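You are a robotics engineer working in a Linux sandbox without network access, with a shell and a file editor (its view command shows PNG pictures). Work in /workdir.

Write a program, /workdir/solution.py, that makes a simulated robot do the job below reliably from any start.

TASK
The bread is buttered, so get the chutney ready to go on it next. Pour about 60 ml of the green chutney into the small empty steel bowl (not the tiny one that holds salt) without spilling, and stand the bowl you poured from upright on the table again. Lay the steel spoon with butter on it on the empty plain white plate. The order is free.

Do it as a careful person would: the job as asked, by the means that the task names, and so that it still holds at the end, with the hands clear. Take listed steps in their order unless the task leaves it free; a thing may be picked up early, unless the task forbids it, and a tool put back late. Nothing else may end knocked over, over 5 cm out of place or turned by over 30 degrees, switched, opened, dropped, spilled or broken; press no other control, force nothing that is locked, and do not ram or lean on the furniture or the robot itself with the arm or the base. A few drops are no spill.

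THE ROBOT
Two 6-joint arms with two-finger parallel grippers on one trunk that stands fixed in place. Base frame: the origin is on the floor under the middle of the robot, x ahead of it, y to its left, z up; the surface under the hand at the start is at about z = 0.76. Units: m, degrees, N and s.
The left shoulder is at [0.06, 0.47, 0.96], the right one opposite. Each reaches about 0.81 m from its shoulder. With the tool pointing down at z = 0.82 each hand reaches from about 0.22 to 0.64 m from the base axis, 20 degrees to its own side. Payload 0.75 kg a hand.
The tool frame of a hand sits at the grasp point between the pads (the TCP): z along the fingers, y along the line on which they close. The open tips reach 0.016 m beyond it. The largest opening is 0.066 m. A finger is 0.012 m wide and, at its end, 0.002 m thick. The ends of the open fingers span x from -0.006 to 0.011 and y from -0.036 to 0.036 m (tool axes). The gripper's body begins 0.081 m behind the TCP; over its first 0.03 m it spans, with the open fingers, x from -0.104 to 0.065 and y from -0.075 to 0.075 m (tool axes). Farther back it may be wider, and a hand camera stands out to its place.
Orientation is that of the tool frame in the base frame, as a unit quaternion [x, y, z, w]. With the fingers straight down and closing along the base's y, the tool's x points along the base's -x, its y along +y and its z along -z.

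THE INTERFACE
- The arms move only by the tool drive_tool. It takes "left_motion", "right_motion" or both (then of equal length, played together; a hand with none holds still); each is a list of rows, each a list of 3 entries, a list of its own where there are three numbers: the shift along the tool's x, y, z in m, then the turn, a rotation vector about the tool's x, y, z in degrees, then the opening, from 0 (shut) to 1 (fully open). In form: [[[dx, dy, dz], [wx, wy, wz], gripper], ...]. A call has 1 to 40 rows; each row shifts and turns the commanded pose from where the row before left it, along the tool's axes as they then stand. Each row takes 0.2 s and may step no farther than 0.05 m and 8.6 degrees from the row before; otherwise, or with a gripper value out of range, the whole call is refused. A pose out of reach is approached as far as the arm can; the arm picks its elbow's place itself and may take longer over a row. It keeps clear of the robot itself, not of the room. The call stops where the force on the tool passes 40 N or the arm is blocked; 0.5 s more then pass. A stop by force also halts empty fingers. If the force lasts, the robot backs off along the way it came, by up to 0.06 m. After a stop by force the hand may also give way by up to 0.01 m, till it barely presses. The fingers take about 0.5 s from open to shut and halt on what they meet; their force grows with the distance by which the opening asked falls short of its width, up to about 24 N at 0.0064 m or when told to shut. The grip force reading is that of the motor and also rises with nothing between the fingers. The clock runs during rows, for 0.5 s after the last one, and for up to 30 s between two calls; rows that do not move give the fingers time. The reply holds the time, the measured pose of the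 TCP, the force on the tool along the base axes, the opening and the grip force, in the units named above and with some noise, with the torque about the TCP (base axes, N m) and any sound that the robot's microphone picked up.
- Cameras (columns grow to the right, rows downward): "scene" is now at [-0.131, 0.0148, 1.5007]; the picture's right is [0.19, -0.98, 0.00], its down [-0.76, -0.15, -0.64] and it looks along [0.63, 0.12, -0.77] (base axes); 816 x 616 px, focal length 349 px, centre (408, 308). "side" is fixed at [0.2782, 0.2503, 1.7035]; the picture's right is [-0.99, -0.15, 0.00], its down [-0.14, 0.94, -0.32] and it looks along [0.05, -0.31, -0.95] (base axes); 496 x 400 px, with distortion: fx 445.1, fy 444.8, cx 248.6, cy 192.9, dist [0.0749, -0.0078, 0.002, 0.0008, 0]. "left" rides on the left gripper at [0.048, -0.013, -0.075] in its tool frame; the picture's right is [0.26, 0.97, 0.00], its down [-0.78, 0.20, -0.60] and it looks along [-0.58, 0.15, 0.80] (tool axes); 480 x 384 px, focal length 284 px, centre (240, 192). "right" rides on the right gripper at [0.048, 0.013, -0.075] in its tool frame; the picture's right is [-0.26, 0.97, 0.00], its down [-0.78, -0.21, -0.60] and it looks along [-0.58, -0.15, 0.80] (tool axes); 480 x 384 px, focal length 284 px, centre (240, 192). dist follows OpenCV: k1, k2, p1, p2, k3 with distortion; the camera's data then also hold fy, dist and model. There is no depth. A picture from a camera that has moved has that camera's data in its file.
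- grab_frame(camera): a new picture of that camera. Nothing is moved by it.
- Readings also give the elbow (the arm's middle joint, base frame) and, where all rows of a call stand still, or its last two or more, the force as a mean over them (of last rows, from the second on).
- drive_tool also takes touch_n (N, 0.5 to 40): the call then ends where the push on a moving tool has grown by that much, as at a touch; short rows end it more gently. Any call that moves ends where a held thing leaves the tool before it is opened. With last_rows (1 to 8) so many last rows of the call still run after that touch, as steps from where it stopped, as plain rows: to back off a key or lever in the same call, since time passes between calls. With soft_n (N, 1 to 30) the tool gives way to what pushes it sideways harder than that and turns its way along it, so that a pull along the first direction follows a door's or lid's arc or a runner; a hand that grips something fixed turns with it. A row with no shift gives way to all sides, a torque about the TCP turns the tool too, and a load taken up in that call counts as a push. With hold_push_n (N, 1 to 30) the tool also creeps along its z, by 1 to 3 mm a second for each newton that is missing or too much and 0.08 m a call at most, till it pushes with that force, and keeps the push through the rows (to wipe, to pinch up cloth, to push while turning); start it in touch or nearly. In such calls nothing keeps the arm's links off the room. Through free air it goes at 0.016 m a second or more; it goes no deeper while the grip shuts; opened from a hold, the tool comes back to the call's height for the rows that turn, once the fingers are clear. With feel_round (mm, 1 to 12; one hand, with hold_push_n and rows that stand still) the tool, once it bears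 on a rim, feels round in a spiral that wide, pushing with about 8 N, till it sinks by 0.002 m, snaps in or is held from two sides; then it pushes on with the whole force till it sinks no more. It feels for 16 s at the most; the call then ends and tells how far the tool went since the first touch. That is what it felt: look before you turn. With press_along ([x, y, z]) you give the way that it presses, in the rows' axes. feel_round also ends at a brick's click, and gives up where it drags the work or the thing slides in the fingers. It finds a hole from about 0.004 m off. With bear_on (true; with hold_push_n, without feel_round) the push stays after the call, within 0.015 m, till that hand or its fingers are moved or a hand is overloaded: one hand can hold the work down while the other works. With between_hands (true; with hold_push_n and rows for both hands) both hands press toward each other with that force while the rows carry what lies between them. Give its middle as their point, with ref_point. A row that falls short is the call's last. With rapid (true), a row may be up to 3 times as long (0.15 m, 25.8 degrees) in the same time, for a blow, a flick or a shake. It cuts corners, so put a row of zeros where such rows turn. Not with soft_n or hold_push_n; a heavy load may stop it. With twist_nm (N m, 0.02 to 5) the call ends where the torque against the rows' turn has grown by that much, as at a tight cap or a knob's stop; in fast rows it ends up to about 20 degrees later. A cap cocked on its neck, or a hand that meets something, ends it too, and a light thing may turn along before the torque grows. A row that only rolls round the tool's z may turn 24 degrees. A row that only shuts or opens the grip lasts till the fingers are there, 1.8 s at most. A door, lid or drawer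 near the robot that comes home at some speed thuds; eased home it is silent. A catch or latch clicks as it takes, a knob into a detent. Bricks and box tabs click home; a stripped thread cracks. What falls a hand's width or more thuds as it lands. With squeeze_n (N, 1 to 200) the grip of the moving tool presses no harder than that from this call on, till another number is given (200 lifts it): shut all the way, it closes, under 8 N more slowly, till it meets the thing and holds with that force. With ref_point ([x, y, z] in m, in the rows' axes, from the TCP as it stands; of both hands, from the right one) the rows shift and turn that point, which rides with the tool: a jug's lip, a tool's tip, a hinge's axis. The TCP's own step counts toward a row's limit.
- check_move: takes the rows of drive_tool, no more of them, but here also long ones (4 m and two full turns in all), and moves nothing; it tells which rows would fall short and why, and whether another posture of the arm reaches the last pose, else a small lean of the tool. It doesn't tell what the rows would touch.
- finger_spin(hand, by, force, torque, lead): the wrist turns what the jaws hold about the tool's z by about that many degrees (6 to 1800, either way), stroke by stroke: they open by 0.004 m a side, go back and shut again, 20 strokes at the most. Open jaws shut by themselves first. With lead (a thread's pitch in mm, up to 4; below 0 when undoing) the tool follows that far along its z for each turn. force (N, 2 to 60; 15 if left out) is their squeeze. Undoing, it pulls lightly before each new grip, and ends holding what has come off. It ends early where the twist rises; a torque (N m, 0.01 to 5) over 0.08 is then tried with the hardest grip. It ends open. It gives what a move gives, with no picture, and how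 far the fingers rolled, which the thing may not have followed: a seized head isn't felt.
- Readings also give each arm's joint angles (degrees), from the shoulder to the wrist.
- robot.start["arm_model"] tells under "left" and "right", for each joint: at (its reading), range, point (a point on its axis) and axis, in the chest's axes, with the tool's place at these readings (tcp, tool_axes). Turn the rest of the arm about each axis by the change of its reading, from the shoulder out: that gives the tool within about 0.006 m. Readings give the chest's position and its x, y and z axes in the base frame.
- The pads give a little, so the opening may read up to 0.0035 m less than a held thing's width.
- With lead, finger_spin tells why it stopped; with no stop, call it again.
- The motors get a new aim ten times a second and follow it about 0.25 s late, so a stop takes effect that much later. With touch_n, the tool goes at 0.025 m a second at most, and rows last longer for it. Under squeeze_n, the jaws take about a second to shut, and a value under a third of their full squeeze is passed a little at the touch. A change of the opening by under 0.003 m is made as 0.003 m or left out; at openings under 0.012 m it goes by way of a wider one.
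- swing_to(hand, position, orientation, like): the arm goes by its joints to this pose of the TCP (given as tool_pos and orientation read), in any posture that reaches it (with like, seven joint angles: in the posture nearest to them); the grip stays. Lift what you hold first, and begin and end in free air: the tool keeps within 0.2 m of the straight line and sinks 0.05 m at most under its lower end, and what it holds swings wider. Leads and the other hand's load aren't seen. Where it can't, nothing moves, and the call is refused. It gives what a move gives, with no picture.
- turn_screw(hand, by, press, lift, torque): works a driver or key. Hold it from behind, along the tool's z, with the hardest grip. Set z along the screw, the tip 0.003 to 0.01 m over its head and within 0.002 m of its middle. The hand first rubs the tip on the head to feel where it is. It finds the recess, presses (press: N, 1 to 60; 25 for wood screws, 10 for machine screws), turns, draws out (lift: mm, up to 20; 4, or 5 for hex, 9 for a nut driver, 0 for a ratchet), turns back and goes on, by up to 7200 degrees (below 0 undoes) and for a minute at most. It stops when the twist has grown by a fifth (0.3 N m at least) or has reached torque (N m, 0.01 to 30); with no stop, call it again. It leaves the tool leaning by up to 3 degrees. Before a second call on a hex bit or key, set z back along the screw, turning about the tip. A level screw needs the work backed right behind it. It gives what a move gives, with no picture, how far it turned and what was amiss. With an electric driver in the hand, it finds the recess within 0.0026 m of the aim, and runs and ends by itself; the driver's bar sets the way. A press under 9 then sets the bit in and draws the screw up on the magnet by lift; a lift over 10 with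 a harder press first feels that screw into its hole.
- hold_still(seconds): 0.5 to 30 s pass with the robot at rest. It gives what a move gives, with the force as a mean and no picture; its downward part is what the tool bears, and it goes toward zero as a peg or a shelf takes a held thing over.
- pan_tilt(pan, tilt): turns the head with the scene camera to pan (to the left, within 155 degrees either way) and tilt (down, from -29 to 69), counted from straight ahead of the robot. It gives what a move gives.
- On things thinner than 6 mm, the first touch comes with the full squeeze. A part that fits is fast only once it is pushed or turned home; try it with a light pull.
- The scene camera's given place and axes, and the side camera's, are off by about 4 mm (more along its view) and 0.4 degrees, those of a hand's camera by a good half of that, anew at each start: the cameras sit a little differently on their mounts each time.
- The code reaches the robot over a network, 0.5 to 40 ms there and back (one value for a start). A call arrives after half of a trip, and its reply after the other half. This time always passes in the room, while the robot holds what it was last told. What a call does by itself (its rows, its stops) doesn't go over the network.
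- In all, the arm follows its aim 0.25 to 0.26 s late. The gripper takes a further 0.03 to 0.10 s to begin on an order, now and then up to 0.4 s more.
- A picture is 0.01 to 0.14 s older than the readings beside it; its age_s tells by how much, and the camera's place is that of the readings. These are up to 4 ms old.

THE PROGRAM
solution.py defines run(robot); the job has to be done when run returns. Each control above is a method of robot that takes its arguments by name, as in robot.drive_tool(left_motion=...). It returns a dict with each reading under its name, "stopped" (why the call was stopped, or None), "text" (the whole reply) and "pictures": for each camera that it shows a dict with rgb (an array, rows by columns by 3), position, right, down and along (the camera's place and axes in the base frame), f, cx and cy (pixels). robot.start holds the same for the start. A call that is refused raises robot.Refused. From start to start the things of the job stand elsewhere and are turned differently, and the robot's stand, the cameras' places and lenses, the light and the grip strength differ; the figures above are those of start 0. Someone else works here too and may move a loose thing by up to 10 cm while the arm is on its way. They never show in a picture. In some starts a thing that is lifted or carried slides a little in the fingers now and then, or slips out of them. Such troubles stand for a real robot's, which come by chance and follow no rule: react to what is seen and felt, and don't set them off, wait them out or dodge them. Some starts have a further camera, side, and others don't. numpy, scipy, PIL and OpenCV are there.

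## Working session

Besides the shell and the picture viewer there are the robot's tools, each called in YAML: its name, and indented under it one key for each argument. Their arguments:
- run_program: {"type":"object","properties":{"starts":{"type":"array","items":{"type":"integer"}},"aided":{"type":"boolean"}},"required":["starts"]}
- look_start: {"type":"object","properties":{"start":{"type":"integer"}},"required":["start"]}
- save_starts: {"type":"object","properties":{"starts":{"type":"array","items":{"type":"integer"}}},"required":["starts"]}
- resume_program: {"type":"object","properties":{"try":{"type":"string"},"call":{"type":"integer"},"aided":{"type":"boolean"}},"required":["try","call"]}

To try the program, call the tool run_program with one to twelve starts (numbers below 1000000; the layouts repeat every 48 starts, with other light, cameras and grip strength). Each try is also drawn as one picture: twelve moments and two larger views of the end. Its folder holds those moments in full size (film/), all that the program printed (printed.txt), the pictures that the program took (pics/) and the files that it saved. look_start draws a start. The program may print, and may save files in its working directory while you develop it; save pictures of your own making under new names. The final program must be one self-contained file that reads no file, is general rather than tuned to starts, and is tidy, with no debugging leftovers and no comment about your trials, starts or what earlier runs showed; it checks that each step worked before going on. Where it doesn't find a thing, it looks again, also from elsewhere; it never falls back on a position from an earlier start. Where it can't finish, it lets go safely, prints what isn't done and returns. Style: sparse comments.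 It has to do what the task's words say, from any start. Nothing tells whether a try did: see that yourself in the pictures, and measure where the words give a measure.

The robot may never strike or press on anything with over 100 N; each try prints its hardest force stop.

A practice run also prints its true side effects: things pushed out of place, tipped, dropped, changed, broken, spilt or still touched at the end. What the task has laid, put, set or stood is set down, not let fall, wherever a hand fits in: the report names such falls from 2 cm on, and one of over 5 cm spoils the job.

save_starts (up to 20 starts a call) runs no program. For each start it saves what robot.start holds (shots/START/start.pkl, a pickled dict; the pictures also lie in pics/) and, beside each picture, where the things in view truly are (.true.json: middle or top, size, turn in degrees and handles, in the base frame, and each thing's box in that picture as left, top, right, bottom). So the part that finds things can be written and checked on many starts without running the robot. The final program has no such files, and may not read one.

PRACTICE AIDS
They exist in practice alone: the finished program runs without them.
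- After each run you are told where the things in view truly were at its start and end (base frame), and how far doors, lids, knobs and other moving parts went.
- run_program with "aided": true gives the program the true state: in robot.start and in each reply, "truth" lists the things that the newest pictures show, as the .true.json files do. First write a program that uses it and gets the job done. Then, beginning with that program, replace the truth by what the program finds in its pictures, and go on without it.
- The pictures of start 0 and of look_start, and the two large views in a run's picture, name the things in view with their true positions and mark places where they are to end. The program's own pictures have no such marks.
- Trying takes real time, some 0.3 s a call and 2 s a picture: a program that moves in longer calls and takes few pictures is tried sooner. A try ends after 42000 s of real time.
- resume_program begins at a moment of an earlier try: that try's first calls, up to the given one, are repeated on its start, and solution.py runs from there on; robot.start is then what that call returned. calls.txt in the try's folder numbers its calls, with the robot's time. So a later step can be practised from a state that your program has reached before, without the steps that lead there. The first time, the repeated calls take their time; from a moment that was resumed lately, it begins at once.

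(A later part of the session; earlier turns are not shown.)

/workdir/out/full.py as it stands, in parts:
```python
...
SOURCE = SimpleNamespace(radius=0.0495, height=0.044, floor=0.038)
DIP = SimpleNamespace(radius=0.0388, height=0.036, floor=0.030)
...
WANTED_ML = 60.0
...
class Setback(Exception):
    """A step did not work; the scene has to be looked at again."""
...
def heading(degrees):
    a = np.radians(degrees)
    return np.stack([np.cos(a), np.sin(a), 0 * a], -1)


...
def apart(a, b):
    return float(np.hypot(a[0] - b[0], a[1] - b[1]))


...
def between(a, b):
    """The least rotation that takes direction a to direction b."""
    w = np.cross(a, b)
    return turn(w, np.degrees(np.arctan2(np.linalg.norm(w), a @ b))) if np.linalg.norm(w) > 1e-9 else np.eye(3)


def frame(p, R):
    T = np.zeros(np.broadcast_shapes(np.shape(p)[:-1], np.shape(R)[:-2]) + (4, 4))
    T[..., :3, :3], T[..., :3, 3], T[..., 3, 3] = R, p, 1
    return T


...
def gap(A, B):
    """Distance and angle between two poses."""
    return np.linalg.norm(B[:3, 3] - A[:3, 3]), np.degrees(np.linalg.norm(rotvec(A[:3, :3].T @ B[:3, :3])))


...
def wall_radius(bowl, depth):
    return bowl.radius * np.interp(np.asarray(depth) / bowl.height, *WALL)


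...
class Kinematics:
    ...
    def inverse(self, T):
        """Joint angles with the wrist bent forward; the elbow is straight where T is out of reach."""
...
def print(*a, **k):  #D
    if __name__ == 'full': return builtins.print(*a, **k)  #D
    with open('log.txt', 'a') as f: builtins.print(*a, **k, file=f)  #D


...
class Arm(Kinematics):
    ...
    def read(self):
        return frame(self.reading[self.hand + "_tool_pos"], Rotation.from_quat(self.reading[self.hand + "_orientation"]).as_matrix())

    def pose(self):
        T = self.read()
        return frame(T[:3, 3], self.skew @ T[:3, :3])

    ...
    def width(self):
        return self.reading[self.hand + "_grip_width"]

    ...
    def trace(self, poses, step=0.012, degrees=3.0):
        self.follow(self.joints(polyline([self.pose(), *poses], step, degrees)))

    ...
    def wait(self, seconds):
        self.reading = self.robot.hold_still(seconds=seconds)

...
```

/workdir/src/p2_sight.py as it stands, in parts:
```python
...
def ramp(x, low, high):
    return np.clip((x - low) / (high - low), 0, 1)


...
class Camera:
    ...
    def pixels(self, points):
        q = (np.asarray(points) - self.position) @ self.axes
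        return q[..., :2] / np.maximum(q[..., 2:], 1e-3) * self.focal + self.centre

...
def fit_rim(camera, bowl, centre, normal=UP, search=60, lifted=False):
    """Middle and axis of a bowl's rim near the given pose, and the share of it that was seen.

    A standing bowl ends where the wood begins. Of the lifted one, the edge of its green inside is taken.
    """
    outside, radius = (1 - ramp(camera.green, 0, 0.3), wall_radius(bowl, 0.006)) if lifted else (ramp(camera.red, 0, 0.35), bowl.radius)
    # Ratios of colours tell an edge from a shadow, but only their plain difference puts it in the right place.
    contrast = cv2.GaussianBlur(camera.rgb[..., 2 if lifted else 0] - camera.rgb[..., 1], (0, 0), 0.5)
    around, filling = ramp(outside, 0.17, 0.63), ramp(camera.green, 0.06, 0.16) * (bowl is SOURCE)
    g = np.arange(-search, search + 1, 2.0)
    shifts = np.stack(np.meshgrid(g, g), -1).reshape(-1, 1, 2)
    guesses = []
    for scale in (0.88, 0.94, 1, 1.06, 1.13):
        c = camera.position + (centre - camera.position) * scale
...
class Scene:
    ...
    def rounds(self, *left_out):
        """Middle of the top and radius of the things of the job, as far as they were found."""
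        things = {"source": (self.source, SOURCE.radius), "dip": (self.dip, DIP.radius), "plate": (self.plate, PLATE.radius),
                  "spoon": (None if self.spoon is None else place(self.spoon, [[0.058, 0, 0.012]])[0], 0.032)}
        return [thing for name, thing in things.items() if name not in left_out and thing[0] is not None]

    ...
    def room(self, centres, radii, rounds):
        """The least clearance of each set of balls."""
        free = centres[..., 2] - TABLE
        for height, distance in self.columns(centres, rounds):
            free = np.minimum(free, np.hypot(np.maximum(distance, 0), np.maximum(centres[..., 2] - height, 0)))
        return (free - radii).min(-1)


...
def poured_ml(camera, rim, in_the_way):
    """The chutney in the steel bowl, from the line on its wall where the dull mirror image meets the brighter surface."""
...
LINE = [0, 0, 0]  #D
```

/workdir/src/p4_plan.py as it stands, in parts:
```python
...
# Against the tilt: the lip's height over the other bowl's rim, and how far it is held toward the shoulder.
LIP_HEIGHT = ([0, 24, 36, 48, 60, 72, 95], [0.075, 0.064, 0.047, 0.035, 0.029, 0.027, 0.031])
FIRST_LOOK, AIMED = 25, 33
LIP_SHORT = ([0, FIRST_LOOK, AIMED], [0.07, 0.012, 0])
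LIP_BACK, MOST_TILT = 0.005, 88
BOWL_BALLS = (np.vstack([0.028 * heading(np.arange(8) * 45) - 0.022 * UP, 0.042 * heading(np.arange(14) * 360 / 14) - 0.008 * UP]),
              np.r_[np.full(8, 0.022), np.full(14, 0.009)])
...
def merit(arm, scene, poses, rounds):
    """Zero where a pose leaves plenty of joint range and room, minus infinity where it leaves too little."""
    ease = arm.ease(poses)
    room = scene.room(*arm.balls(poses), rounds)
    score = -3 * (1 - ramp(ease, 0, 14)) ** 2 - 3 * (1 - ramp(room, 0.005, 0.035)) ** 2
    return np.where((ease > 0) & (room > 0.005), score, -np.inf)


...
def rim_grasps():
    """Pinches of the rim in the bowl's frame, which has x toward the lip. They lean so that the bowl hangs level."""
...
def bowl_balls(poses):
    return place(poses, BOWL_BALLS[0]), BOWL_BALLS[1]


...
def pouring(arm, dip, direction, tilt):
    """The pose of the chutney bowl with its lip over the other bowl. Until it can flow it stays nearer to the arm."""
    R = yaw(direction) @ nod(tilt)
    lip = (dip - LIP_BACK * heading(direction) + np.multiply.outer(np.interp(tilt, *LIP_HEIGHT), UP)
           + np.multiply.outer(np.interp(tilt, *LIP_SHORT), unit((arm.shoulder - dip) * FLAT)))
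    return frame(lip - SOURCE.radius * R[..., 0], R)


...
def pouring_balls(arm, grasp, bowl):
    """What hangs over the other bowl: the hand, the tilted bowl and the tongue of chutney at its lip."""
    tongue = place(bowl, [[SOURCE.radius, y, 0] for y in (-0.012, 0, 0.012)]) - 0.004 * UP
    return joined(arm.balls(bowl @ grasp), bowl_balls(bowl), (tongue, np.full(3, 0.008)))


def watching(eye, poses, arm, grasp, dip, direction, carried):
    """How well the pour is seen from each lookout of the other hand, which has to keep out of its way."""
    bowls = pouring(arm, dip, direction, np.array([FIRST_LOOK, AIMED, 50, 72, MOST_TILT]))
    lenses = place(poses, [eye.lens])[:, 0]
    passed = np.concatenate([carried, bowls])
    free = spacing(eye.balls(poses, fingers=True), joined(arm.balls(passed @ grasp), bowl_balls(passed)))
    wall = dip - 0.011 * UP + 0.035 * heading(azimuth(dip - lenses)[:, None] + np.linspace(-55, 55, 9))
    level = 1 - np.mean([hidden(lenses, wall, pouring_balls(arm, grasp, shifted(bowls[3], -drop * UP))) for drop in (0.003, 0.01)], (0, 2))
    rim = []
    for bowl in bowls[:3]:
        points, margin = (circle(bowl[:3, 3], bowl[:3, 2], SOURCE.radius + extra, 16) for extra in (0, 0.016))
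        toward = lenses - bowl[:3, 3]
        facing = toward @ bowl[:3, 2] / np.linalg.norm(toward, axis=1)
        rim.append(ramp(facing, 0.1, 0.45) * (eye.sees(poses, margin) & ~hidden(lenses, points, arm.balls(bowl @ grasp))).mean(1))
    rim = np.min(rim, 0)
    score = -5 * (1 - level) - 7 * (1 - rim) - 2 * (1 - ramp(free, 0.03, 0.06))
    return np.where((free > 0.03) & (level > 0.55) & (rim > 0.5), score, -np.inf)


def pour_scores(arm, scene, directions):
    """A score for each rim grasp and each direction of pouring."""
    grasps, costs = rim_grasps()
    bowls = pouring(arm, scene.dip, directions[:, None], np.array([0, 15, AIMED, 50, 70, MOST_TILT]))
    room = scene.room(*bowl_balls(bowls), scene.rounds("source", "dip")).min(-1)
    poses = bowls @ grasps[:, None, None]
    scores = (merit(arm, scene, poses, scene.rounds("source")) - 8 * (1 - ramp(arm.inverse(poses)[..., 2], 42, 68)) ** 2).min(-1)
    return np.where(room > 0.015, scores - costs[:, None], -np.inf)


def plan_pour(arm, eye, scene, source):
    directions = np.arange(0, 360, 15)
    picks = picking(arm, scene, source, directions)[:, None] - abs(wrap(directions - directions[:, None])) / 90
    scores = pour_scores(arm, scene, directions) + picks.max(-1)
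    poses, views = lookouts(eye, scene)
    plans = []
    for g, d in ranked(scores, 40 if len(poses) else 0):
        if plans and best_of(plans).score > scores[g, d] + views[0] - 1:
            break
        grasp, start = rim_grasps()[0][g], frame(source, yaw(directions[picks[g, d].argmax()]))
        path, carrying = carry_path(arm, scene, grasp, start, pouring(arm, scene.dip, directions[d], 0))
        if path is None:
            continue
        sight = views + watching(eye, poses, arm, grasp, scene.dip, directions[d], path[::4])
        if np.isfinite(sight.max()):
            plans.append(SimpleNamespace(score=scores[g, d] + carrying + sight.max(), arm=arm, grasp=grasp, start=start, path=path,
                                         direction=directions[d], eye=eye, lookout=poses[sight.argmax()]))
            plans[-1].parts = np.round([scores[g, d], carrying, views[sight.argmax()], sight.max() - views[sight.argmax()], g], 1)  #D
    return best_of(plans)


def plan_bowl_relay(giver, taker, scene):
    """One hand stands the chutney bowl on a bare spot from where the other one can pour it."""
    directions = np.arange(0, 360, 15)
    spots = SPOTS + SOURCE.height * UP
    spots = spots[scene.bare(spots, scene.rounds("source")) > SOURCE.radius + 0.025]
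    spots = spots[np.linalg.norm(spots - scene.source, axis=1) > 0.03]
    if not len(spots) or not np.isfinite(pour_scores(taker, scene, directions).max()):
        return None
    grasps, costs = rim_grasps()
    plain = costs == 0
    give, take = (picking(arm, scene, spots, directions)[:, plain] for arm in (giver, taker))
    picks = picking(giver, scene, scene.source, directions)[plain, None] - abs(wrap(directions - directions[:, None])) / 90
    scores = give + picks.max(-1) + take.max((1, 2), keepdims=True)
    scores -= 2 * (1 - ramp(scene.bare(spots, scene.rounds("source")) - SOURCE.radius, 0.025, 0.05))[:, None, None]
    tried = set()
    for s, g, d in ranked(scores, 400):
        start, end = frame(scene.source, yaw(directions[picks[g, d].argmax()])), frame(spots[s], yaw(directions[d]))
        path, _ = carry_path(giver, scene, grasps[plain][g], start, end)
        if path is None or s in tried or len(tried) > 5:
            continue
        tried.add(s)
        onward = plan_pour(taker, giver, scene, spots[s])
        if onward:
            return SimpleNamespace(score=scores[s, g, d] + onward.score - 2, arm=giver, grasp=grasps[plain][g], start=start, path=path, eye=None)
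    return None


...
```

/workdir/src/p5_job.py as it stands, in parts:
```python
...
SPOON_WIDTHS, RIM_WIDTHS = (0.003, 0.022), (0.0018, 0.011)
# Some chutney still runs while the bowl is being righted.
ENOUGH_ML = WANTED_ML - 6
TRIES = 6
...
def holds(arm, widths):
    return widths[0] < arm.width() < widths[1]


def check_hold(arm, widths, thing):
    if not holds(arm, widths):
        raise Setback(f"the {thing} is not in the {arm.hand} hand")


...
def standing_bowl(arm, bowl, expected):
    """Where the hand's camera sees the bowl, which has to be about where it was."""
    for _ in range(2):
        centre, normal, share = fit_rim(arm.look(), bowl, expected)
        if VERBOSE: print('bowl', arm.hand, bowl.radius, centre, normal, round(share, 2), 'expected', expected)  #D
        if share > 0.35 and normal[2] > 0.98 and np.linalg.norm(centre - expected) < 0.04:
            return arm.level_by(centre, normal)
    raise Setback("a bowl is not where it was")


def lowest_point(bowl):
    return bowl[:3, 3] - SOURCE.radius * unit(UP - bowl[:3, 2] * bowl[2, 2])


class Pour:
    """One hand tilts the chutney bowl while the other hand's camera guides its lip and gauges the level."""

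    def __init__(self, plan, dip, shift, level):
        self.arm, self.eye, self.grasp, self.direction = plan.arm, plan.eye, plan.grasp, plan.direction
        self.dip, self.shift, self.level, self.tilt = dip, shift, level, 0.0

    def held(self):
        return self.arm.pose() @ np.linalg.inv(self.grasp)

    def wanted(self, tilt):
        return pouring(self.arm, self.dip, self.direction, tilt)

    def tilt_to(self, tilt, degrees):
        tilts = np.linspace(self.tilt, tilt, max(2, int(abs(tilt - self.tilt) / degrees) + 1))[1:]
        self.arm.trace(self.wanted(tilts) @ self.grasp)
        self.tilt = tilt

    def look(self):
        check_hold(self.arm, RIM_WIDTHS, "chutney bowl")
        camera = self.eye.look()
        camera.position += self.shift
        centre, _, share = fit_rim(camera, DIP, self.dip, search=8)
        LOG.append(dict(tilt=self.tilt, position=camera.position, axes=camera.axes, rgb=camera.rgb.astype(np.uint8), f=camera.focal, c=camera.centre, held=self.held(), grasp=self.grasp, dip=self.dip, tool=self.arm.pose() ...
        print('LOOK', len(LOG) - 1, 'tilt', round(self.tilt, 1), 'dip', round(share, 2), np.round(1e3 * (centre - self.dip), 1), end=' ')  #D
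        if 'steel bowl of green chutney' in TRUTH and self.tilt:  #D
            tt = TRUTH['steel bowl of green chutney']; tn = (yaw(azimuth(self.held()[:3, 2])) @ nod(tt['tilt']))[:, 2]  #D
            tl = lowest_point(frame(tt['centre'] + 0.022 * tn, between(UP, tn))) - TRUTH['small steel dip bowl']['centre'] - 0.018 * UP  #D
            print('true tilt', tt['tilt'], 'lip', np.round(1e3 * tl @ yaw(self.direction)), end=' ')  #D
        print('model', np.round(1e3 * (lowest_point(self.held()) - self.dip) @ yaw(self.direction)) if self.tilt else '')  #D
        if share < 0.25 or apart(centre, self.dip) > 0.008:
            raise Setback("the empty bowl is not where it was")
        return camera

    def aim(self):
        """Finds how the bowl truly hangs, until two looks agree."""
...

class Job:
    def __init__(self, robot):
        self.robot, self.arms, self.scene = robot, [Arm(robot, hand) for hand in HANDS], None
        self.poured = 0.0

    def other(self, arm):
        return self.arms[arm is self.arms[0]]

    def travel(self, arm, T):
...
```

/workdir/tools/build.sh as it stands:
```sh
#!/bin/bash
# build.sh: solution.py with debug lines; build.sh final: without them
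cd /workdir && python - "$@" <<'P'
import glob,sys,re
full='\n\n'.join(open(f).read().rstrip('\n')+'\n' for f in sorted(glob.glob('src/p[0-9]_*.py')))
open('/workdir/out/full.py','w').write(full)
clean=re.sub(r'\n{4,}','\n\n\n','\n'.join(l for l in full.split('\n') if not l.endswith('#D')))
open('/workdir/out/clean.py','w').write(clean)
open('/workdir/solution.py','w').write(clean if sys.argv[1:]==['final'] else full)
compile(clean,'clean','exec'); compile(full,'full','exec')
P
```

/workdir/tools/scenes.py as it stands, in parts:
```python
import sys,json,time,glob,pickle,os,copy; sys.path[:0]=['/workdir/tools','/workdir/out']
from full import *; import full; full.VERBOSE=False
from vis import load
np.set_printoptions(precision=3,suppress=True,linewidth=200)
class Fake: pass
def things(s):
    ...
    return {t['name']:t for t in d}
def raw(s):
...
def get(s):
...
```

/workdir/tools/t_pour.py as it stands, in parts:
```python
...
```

View /workdir/out/a.png

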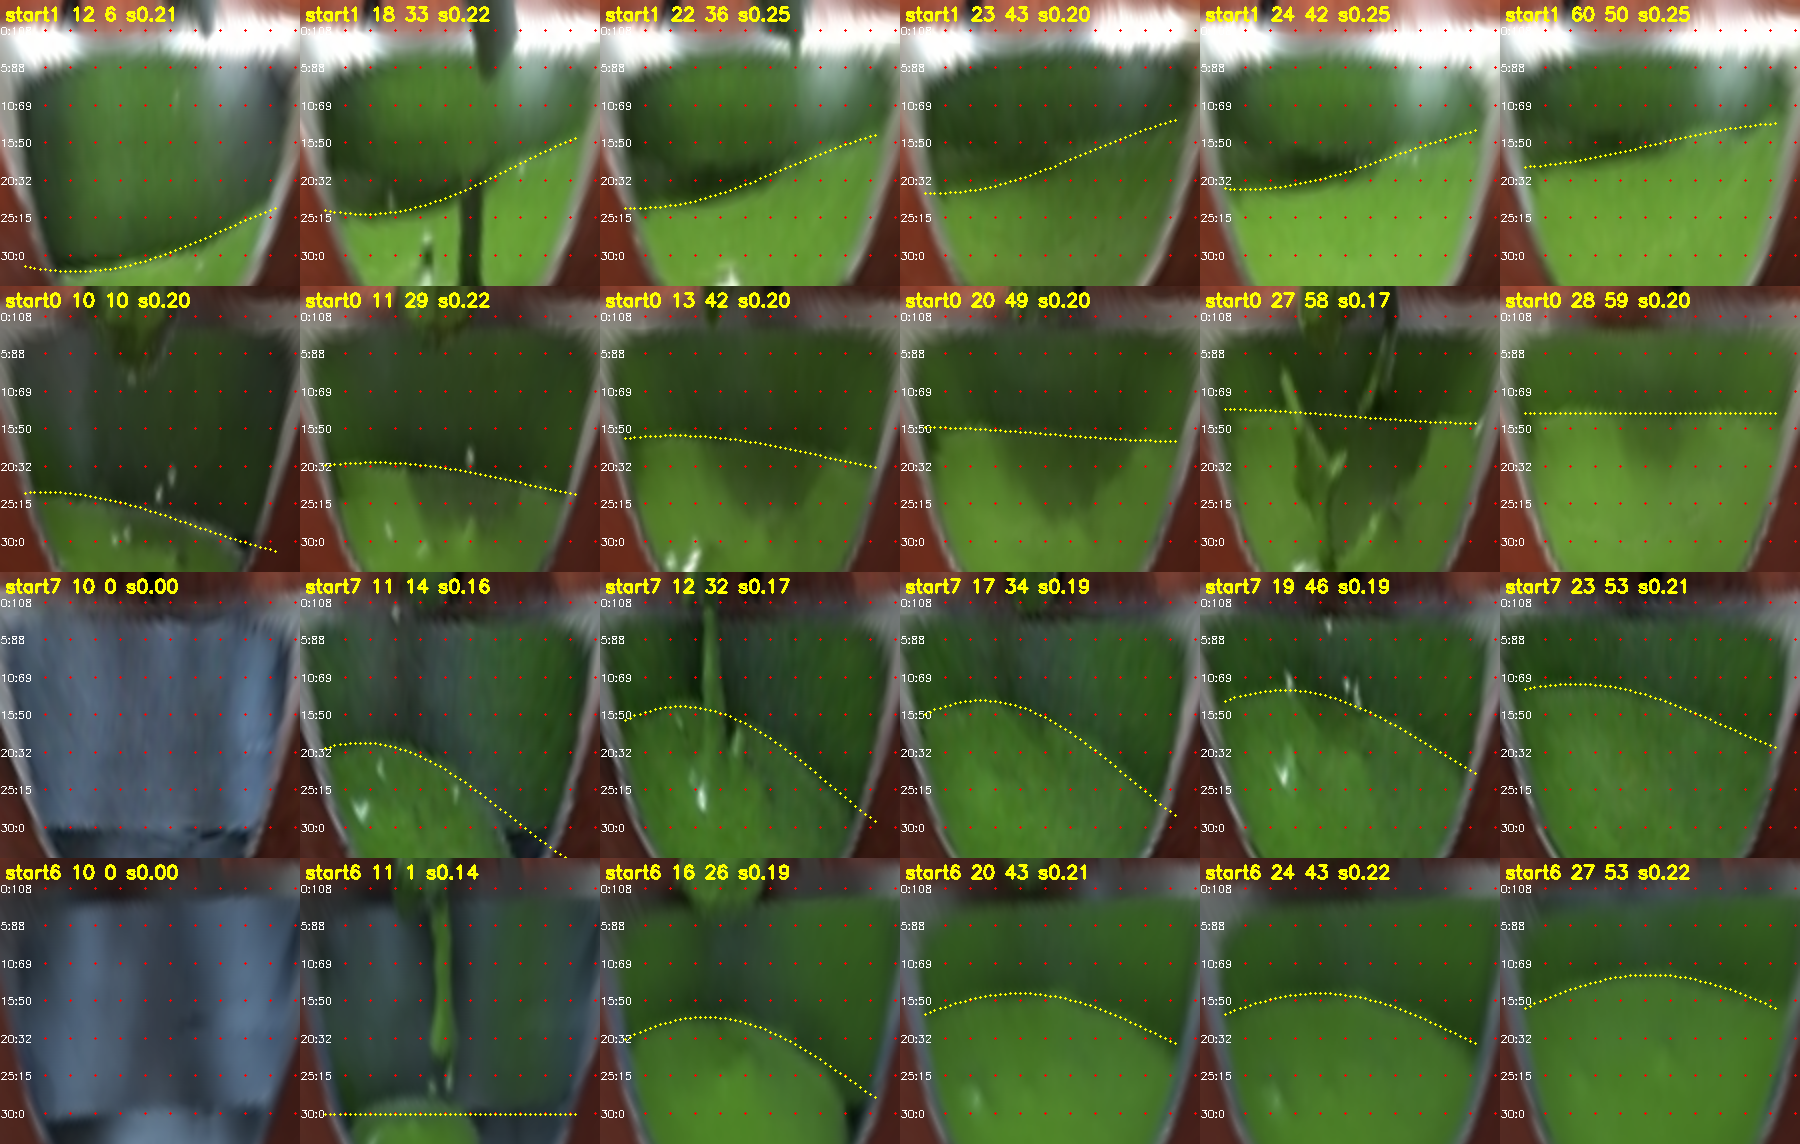

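```bash
cd /workdir && python - <<'E'
p='src/p2_sight.py'; s=open(p).read()
s=s.replace("wall_radius(bowl, 0.006)) if lifted","wall_radius(bowl, 0.002)) if lifted")
open(p,'w').write(s)

p='src/p4_plan.py'; s=open(p).read()
s=s.replace("LIP_BACK, MOST_TILT = 0.005, 88\n","# The chutney clings and falls behind the lip. How steep it has to be poured depends on how thick it is.\nLIP_AHEAD, STEEP = 0.006, np.array([88, 96, 104, 112])\n")
s=s.replace("dip - LIP_BACK * heading(direction)","dip + LIP_AHEAD * heading(direction)")
s=s.replace("np.array([FIRST_LOOK, AIMED, 50, 72, MOST_TILT])","np.array([FIRST_LOOK, AIMED, 50, 72, *STEEP[::3]])")
a=s.index("def pour_scores("); b=s.index("def plan_pour(")
s=s[:a]+'''def pour_scores(arm, scene, directions):
    """A score and the steepest tilt for each rim grasp and each direction of pouring."""
    grasps, costs = rim_grasps()
    bowls = pouring(arm, scene.dip, directions[:, None], np.array([0, 15, AIMED, 50, 70, *STEEP]))
    poses = bowls @ grasps[:, None, None]
    scores = merit(arm, scene, poses, scene.rounds("source")) - 8 * (1 - ramp(arm.inverse(poses)[..., 2], 42, 68)) ** 2
    scores = np.where(scene.room(*bowl_balls(bowls), scene.rounds("source", "dip")) > 0.015, scores, -np.inf)
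    steeper = np.cumprod(np.isfinite(scores[..., 1 - len(STEEP):]), -1).sum(-1)
    return scores[..., :1 - len(STEEP)].min(-1) - costs[:, None] - np.array([5, 2, 0.5, 0])[steeper], STEEP[steeper]


'''+s[b:]
s=s.replace('''    scores = pour_scores(arm, scene, directions) + picks.max(-1)
''','''    scores, steepest = pour_scores(arm, scene, directions)
    scores = scores + picks.max(-1)
''')
s=s.replace("direction=directions[d], eye=eye, lookout=poses[sight.argmax()]))","direction=directions[d], steepest=steepest[g, d], eye=eye, lookout=poses[sight.argmax()]))")
s=s.replace("sight.max() - views[sight.argmax()], g], 1)","sight.max() - views[sight.argmax()], g, steepest[g, d]], 1)")
s=s.replace("not np.isfinite(pour_scores(taker, scene, directions).max())","not np.isfinite(pour_scores(taker, scene, directions)[0].max())")
s=s.replace("LIP_HEIGHT = ([0, 24, 36, 48, 60, 72, 95], [0.075, 0.064, 0.047, 0.035, 0.029, 0.027, 0.031])","LIP_HEIGHT = ([0, 24, 36, 48, 60, 72], [0.075, 0.064, 0.047, 0.035, 0.029, 0.027])")
open(p,'w').write(s)

p='src/p5_job.py'; s=open(p).read()
s=s.replace('''        centre, normal, share = fit_rim(arm.look(), bowl, expected)
''','''        camera = arm.look()
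        centre, normal, share = fit_rim(camera, bowl, expected)
''')
s=s.replace('''        if share > 0.35 and normal[2] > 0.98 and np.linalg.norm(centre - expected) < 0.04:
''','''        leeway = 0.02 + 0.12 * np.linalg.norm(expected - camera.position)
        if share > 0.35 and normal[2] > 0.98 and np.linalg.norm(centre - expected) < leeway:
''')
a=s.index("class Pour:"); b=s.index("class Job:")
old=s[a:b]
dbg=[l for l in old.split('\n') if l.endswith('#D')]
s=s[:a]+'''class Pour:
    """One hand tilts the chutney bowl while the other hand's camera guides its lip and gauges the level."""

    def __init__(self, plan, dip, shift, level):
        self.plan, self.arm, self.grasp = plan, plan.arm, plan.grasp
        self.dip, self.shift, self.level = dip, shift, level
        self.tilt, self.width = 0.0, 0.0

    def held(self):
        return self.arm.pose() @ np.linalg.inv(self.grasp)

    def wanted(self, tilt):
        return pouring(self.arm, self.dip, self.plan.direction, tilt)

    def slid(self):
        return abs(self.arm.width() - self.width) > 0.00035

    def tilt_to(self, tilt, degrees):
        tilts = np.linspace(self.tilt, tilt, max(2, int(abs(tilt - self.tilt) / degrees) + 1))[1:]
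        self.arm.trace(self.wanted(tilts) @ self.grasp)
        self.tilt = tilt

    def look(self):
        check_hold(self.arm, RIM_WIDTHS, "chutney bowl")
        camera = self.plan.eye.look()
        camera.position += self.shift
        centre, _, share = fit_rim(camera, DIP, self.dip, search=8)
'''+'\n'.join(dbg[:7]).replace('self.direction','self.plan.direction').replace("print('model', ","print('w', self.arm.width(), 'model', ")+'''
        if share < 0.25 or np.linalg.norm(camera.pixels(centre) - camera.pixels(self.dip)) > 5:
            raise Setback("the empty bowl is not where it was")
        return camera

    def aim(self):
        """Finds how the bowl truly hangs, until two looks agree."""
        for tilt in (FIRST_LOOK, AIMED, AIMED, AIMED, AIMED):
            self.tilt_to(tilt, 2)
            held, self.width = self.held(), self.arm.width()
            centre, normal, share = fit_rim(self.look(), SOURCE, held[:3, 3], held[:3, 2], lifted=True)
            seen = frame(centre, between(held[:3, 2], normal) @ held[:3, :3])
            far, angle = gap(held, seen)
'''+dbg[7].replace('self.direction','self.plan.direction')+'''
            if share > 0.45 and far < 0.07 and angle < 30:
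                self.grasp = np.linalg.inv(seen) @ self.arm.pose()
                if tilt == AIMED and far < 0.006 and angle < 4:
                    return
        raise Setback("the lip of the chutney bowl could not be brought over the other bowl")

    def gauge(self):
        level = poured_ml(self.look(), self.dip, pouring_balls(self.arm, self.grasp, self.held()))
        print('   ML', level and round(level, 1), round(LINE[2], 2))  #D
        if level is not None:
            self.level = level
        return level is not None

    def fill(self, tilt, goal):
        """Tilts on in small steps till the goal is reached, the level is lost from sight or the bowl slides."""
        blind = 0
        while tilt <= self.plan.steepest:
            before = self.level
            self.tilt_to(tilt, 1)
            if self.slid():
                break
            self.arm.wait(2.5)
            blind = 0 if self.gauge() else blind + 1
            if self.level >= goal or blind > 2 or self.slid():
                break
            aside = apart(lowest_point(self.held()), lowest_point(self.wanted(tilt)))
            running = self.level > max(before + 4, 20)
            tilt += 0.3 if running or aside > 0.007 else float(np.clip((WANTED_ML - self.level) / 12, 1.5, 3))
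        return tilt

    def run(self):
        try:
            self.aim()
            tilt, goal = AIMED + 5, max(NEARLY_ML, self.level + 4)
            for _ in range(5):
                tilt = self.fill(tilt, goal)
                self.tilt_to(AIMED, 2)
                self.arm.wait(8)
                self.gauge()
                if self.level >= ENOUGH_ML or tilt > self.plan.steepest:
                    return
                if self.slid():
                    self.aim()
                    tilt -= 10
                tilt, goal = max(tilt - 6, AIMED + 5), max(NEARLY_ML, self.level + 4)
        finally:
            if holds(self.arm, RIM_WIDTHS):
                self.tilt_to(0, 2)


'''+s[b:]
s=s.replace("# Some chutney still runs while the bowl is being righted.\nENOUGH_ML = WANTED_ML - 6","# The chutney falls in lumps, and the last of them while its bowl is being righted.\nNEARLY_ML, ENOUGH_ML = WANTED_ML - 8, WANTED_ML - 7")
open(p,'w').write(s)
E
bash tools/build.sh; sed -n '/def look(self):/,/return camera/p' src/p5_job.py | cut -c1-150; cd tools; python t_pour.py | cut -c1-200
```

```text
    def look(self):
        check_hold(self.arm, RIM_WIDTHS, "chutney bowl")
        camera = self.plan.eye.look()
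        camera.position += self.shift
        centre, _, share = fit_rim(camera, DIP, self.dip, search=8)
        LOG.append(dict(tilt=self.tilt, position=camera.position, axes=camera.axes, rgb=camera.rgb.astype(np.uint8), f=camera.focal, c=camera.centre, 
        print('LOOK', len(LOG) - 1, 'tilt', round(self.tilt, 1), 'dip', round(share, 2), np.round(1e3 * (centre - self.dip), 1), end=' ')  #D
        if 'steel bowl of green chutney' in TRUTH and self.tilt:  #D
            tt = TRUTH['steel bowl of green chutney']; tn = (yaw(azimuth(self.held()[:3, 2])) @ nod(tt['tilt']))[:, 2]  #D
            tl = lowest_point(frame(tt['centre'] + 0.022 * tn, between(UP, tn))) - TRUTH['small steel dip bowl']['centre'] - 0.018 * UP  #D
            print('true tilt', tt['tilt'], 'lip', np.round(1e3 * tl @ yaw(self.plan.direction)), end=' ')  #D
        print('w', self.arm.width(), 'model', np.round(1e3 * (lowest_point(self.held()) - self.dip) @ yaw(self.plan.direction)) if self.tilt else '') 
        if share < 0.25 or np.linalg.norm(camera.pixels(centre) - camera.pixels(self.dip)) > 5:
            raise Setback("the empty bowl is not where it was")
        return camera
0 [ 0.48 -0.19] [0.55 0.  ] right -6.4 [ -3.4  -0.6  -0.5  -1.9  59.  112. ] dir 150 pick 150 el 66 view -90 33 0.3 1.6
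1 [ 0.46 -0.17] relay right [ 0.48 -0.02] -10.7 11.0 THEN 1 [ 0.48 -0.02] [0.6  0.03] left -7.5 [ -3.8  -1.3  -0.5  -1.9  73.  104. ] dir 210 pick -135 el 65 view 75 33 0.3 11.0
2 [ 0.44 -0.17] [ 0.58 -0.01] right -8.1 [ -4.9  -0.8  -0.5  -1.9  59.  112. ] dir 150 pick 150 el 58 view -90 33 0.3 2.2
3 [ 0.49 -0.25] [ 0.49 -0.01] right -5.2 [ -2.1  -0.7  -0.4  -2.    9.  104. ] dir 150 pick 105 el 68 view -90 34 0.25 3.7
4 [ 0.42 -0.15] [0.54 0.01] right -6.6 [ -3.5  -0.7  -0.4  -1.9  59.  112. ] dir 150 pick 165 el 67 view -75 34 0.25 2.8
5 [ 0.53 -0.27] [ 0.6  -0.01] right -9.9 [ -5.5  -1.9  -0.5  -1.9  60.  104. ] dir 150 pick 90 el 59 view -90 33 0.3 8.5
6 [ 0.45 -0.21] [ 0.49 -0.08] right -4.1 [ -1.3  -0.4  -0.5  -1.9   8.  112. ] dir 135 pick 135 el 70 view -105 33 0.3 2.4
7 [ 0.47 -0.3 ] [ 0.56 -0.14] right -4.3 [ -1.3  -0.6  -0.5  -1.9  39.  112. ] dir 135 pick 90 el 65 view -90 33 0.3 2.3
8 [ 0.51 -0.27] [0.51 0.  ] right -6.3 [ -3.   -0.9  -0.5  -1.9  34.  104. ] dir 150 pick 90 el 71 view -90 33 0.3 2.8
9 [ 0.48 -0.27] [ 0.48 -0.04] right -4.8 [ -1.7  -0.7  -0.5  -1.9   9.  104. ] dir 150 pick 135 el 77 view -90 33 0.3 2.9
10 [ 0.5  -0.32] [ 0.54 -0.06] right -5.4 [ -2.2  -0.8  -0.5  -1.9   9.  104. ] dir 150 pick 90 el 68 view -90 33 0.3 2.6
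11 [ 0.46 -0.28] relay right [ 0.46 -0.04] -10.3 9.1 THEN 11 [ 0.46 -0.04] [0.56 0.03] left -6.1 [ -2.4  -1.3  -0.5  -1.9  47.  104. ] dir 210 pick -150 el 67 view 75 33 0.3 9.1
12 [ 0.5  -0.18] [0.59 0.01] right -11.0 [-7.7 -0.8 -0.5 -1.9 60.  96. ] dir 150 pick 165 el 56 view -90 33 0.3 3.8
13 [ 0.47 -0.26] [ 0.52 -0.02] right -5.4 [ -2.2  -0.8  -0.5  -1.9  33.  112. ] dir 150 pick 150 el 67 view -90 33 0.3 2.9
14 [ 0.48 -0.29] relay right [ 0.5 -0. ] -11.2 4.6 THEN 14 [ 0.5 -0. ] [0.61 0.09] left -6.3 [ -2.5  -1.3  -0.5  -1.9  47.  104. ] dir 210 pick -150 el 65 view 90 33 0.3 4.6
15 [ 0.53 -0.14] [0.53 0.  ] right -5.4 [ -2.5  -0.4  -0.5  -1.9  34.  104. ] dir 150 pick 150 el 65 view -90 33 0.3 1.4
16 [ 0.55 -0.24] [0.58 0.  ] right -8.8 [-5.6 -0.8 -0.5 -1.9 60.  96. ] dir 150 pick 165 el 63 view -90 33 0.3 2.9
17 [ 0.43 -0.24] [0.46 0.02] right -4.9 [ -1.6  -0.9  -0.5  -1.9   9.  104. ] dir 165 pick 165 el 65 view -75 33 0.3 3.1
18 [ 0.46 -0.15] relay right [ 0.48 -0.  ] -7.7 9.2 THEN 18 [ 0.48 -0.  ] [0.54 0.13] left -5.7 [ -1.7  -1.5  -0.8  -1.7  21.  112. ] dir 210 pick -120 el 74 view 90 32 0.35 9.2
19 [ 0.53 -0.22] [0.54 0.03] right -7.3 [ -4.2  -0.8  -0.4  -1.9  59.  112. ] dir 150 pick 150 el 61 view -75 34 0.25 2.1
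20 [ 0.44 -0.27] relay right [ 0.48 -0.04] -9.5 10.2 THEN 20 [ 0.48 -0.04] [0.57 0.07] left -6.3 [ -2.4  -1.4  -0.5  -1.9  47.  104. ] dir 225 pick -135 el 69 view 90 33 0.3 10.2
21 [ 0.49 -0.14] [0.52 0.06] right -8.2 [ -5.2  -0.7  -0.4  -1.9  59.  112. ] dir 150 pick 150 el 58 view -75 34 0.25 2.8
22 [ 0.53 -0.22] [0.5  0.03] right -6.2 [ -3.2  -0.8  -0.2  -2.   34.  104. ] dir 150 pick 105 el 65 view -90 34 0.25 2.6
23 [ 0.49 -0.15] relay right [ 0.48 -0.02] -8.2 10.8 THEN 23 [ 0.48 -0.02] [0.56 0.09] left -5.8 [ -1.8  -1.6  -0.8  -1.7  23.  104. ] dir 195 pick -150 el 69 view 75 32 0.35 10.8
24 [ 0.49 -0.21] [0.58 0.  ] right -8.7 [-5.5 -1.  -0.2 -2.  61.  96. ] dir 165 pick 180 el 65 view -60 34 0.25 11.4
25 [ 0.53 -0.19] relay right [ 0.48 -0.  ] -7.4 8.0 THEN 25 [ 0.48 -0.  ] [0.54 0.16] left -5.3 [ -1.4  -1.5  -0.8  -1.7  26.  104. ] dir 210 pick -120 el 66 view 90 32 0.35 8.0
26 [ 0.46 -0.07] [0.56 0.06] left -6.9 [ -2.8  -1.6  -0.8  -1.7  47.  104. ] dir 210 pick -135 el 74 view 90 32 0.35 3.0
27 [ 0.53 -0.24] relay right [ 0.46 -0.06] -10.6 9.5 THEN 27 [ 0.46 -0.06] [0.54 0.05] left -6.4 [ -2.5  -1.5  -0.5  -1.9  47.  104. ] dir 210 pick -150 el 75 view 90 33 0.3 9.5
28 [ 0.55 -0.27] [0.59 0.03] right -14.3 [-10.2  -1.7  -0.5  -1.9  60.   96. ] dir 150 pick 90 el 52 view -90 33 0.3 4.2
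29 [ 0.53 -0.18] [0.58 0.01] right -8.8 [-5.7 -0.6 -0.5 -1.9 60.  96. ] dir 150 pick 180 el 63 view -90 33 0.3 5.4
30 [ 0.56 -0.14] relay right [ 0.5  -0.02] -12.4 3.8 THEN 30 [ 0.5  -0.02] [0.61 0.07] left -7.4 [ -3.4  -1.5  -0.5  -1.9  47.  104. ] dir 210 pick -150 el 61 view 90 33 0.3 3.8
31 [ 0.43 -0.22] relay right [ 0.44 -0.04] -9.1 9.8 THEN 31 [ 0.44 -0.04] [0.54 0.05] left -5.9 [ -2.2  -1.3  -0.5  -1.9  46.  112. ] dir 210 pick -150 el 68 view 75 33 0.3 9.8
32 [ 0.46 -0.27] relay right [ 0.48 -0.  ] -7.3 8.1 THEN 32 [ 0.48 -0.  ] [0.54 0.13] left -5.1 [ -1.2  -1.5  -0.5  -1.9  26.  104. ] dir 225 pick -120 el 70 view 105 33 0.3 8.1
33 [ 0.56 -0.26] [ 0.59 -0.06] right -6.2 [ -3.1  -0.7  -0.5  -1.9  34.  104. ] dir 150 pick 90 el 66 view -90 33 0.3 2.2
34 [ 0.48 -0.13] relay right [ 0.48 -0.04] -9.7 12.9 THEN 34 [ 0.48 -0.04] [0.5 0.1] left -6.5 [ -2.4  -1.6  -0.8  -1.7  47.  104. ] dir 225 pick -135 el 88 view 105 32 0.35 12.9
35 [ 0.42 -0.25] [ 0.46 -0.12] right -3.9 [ -1.   -0.5  -0.4  -2.    9.  112. ] dir 165 pick 165 el 96 view -75 34 0.25 3.4
```

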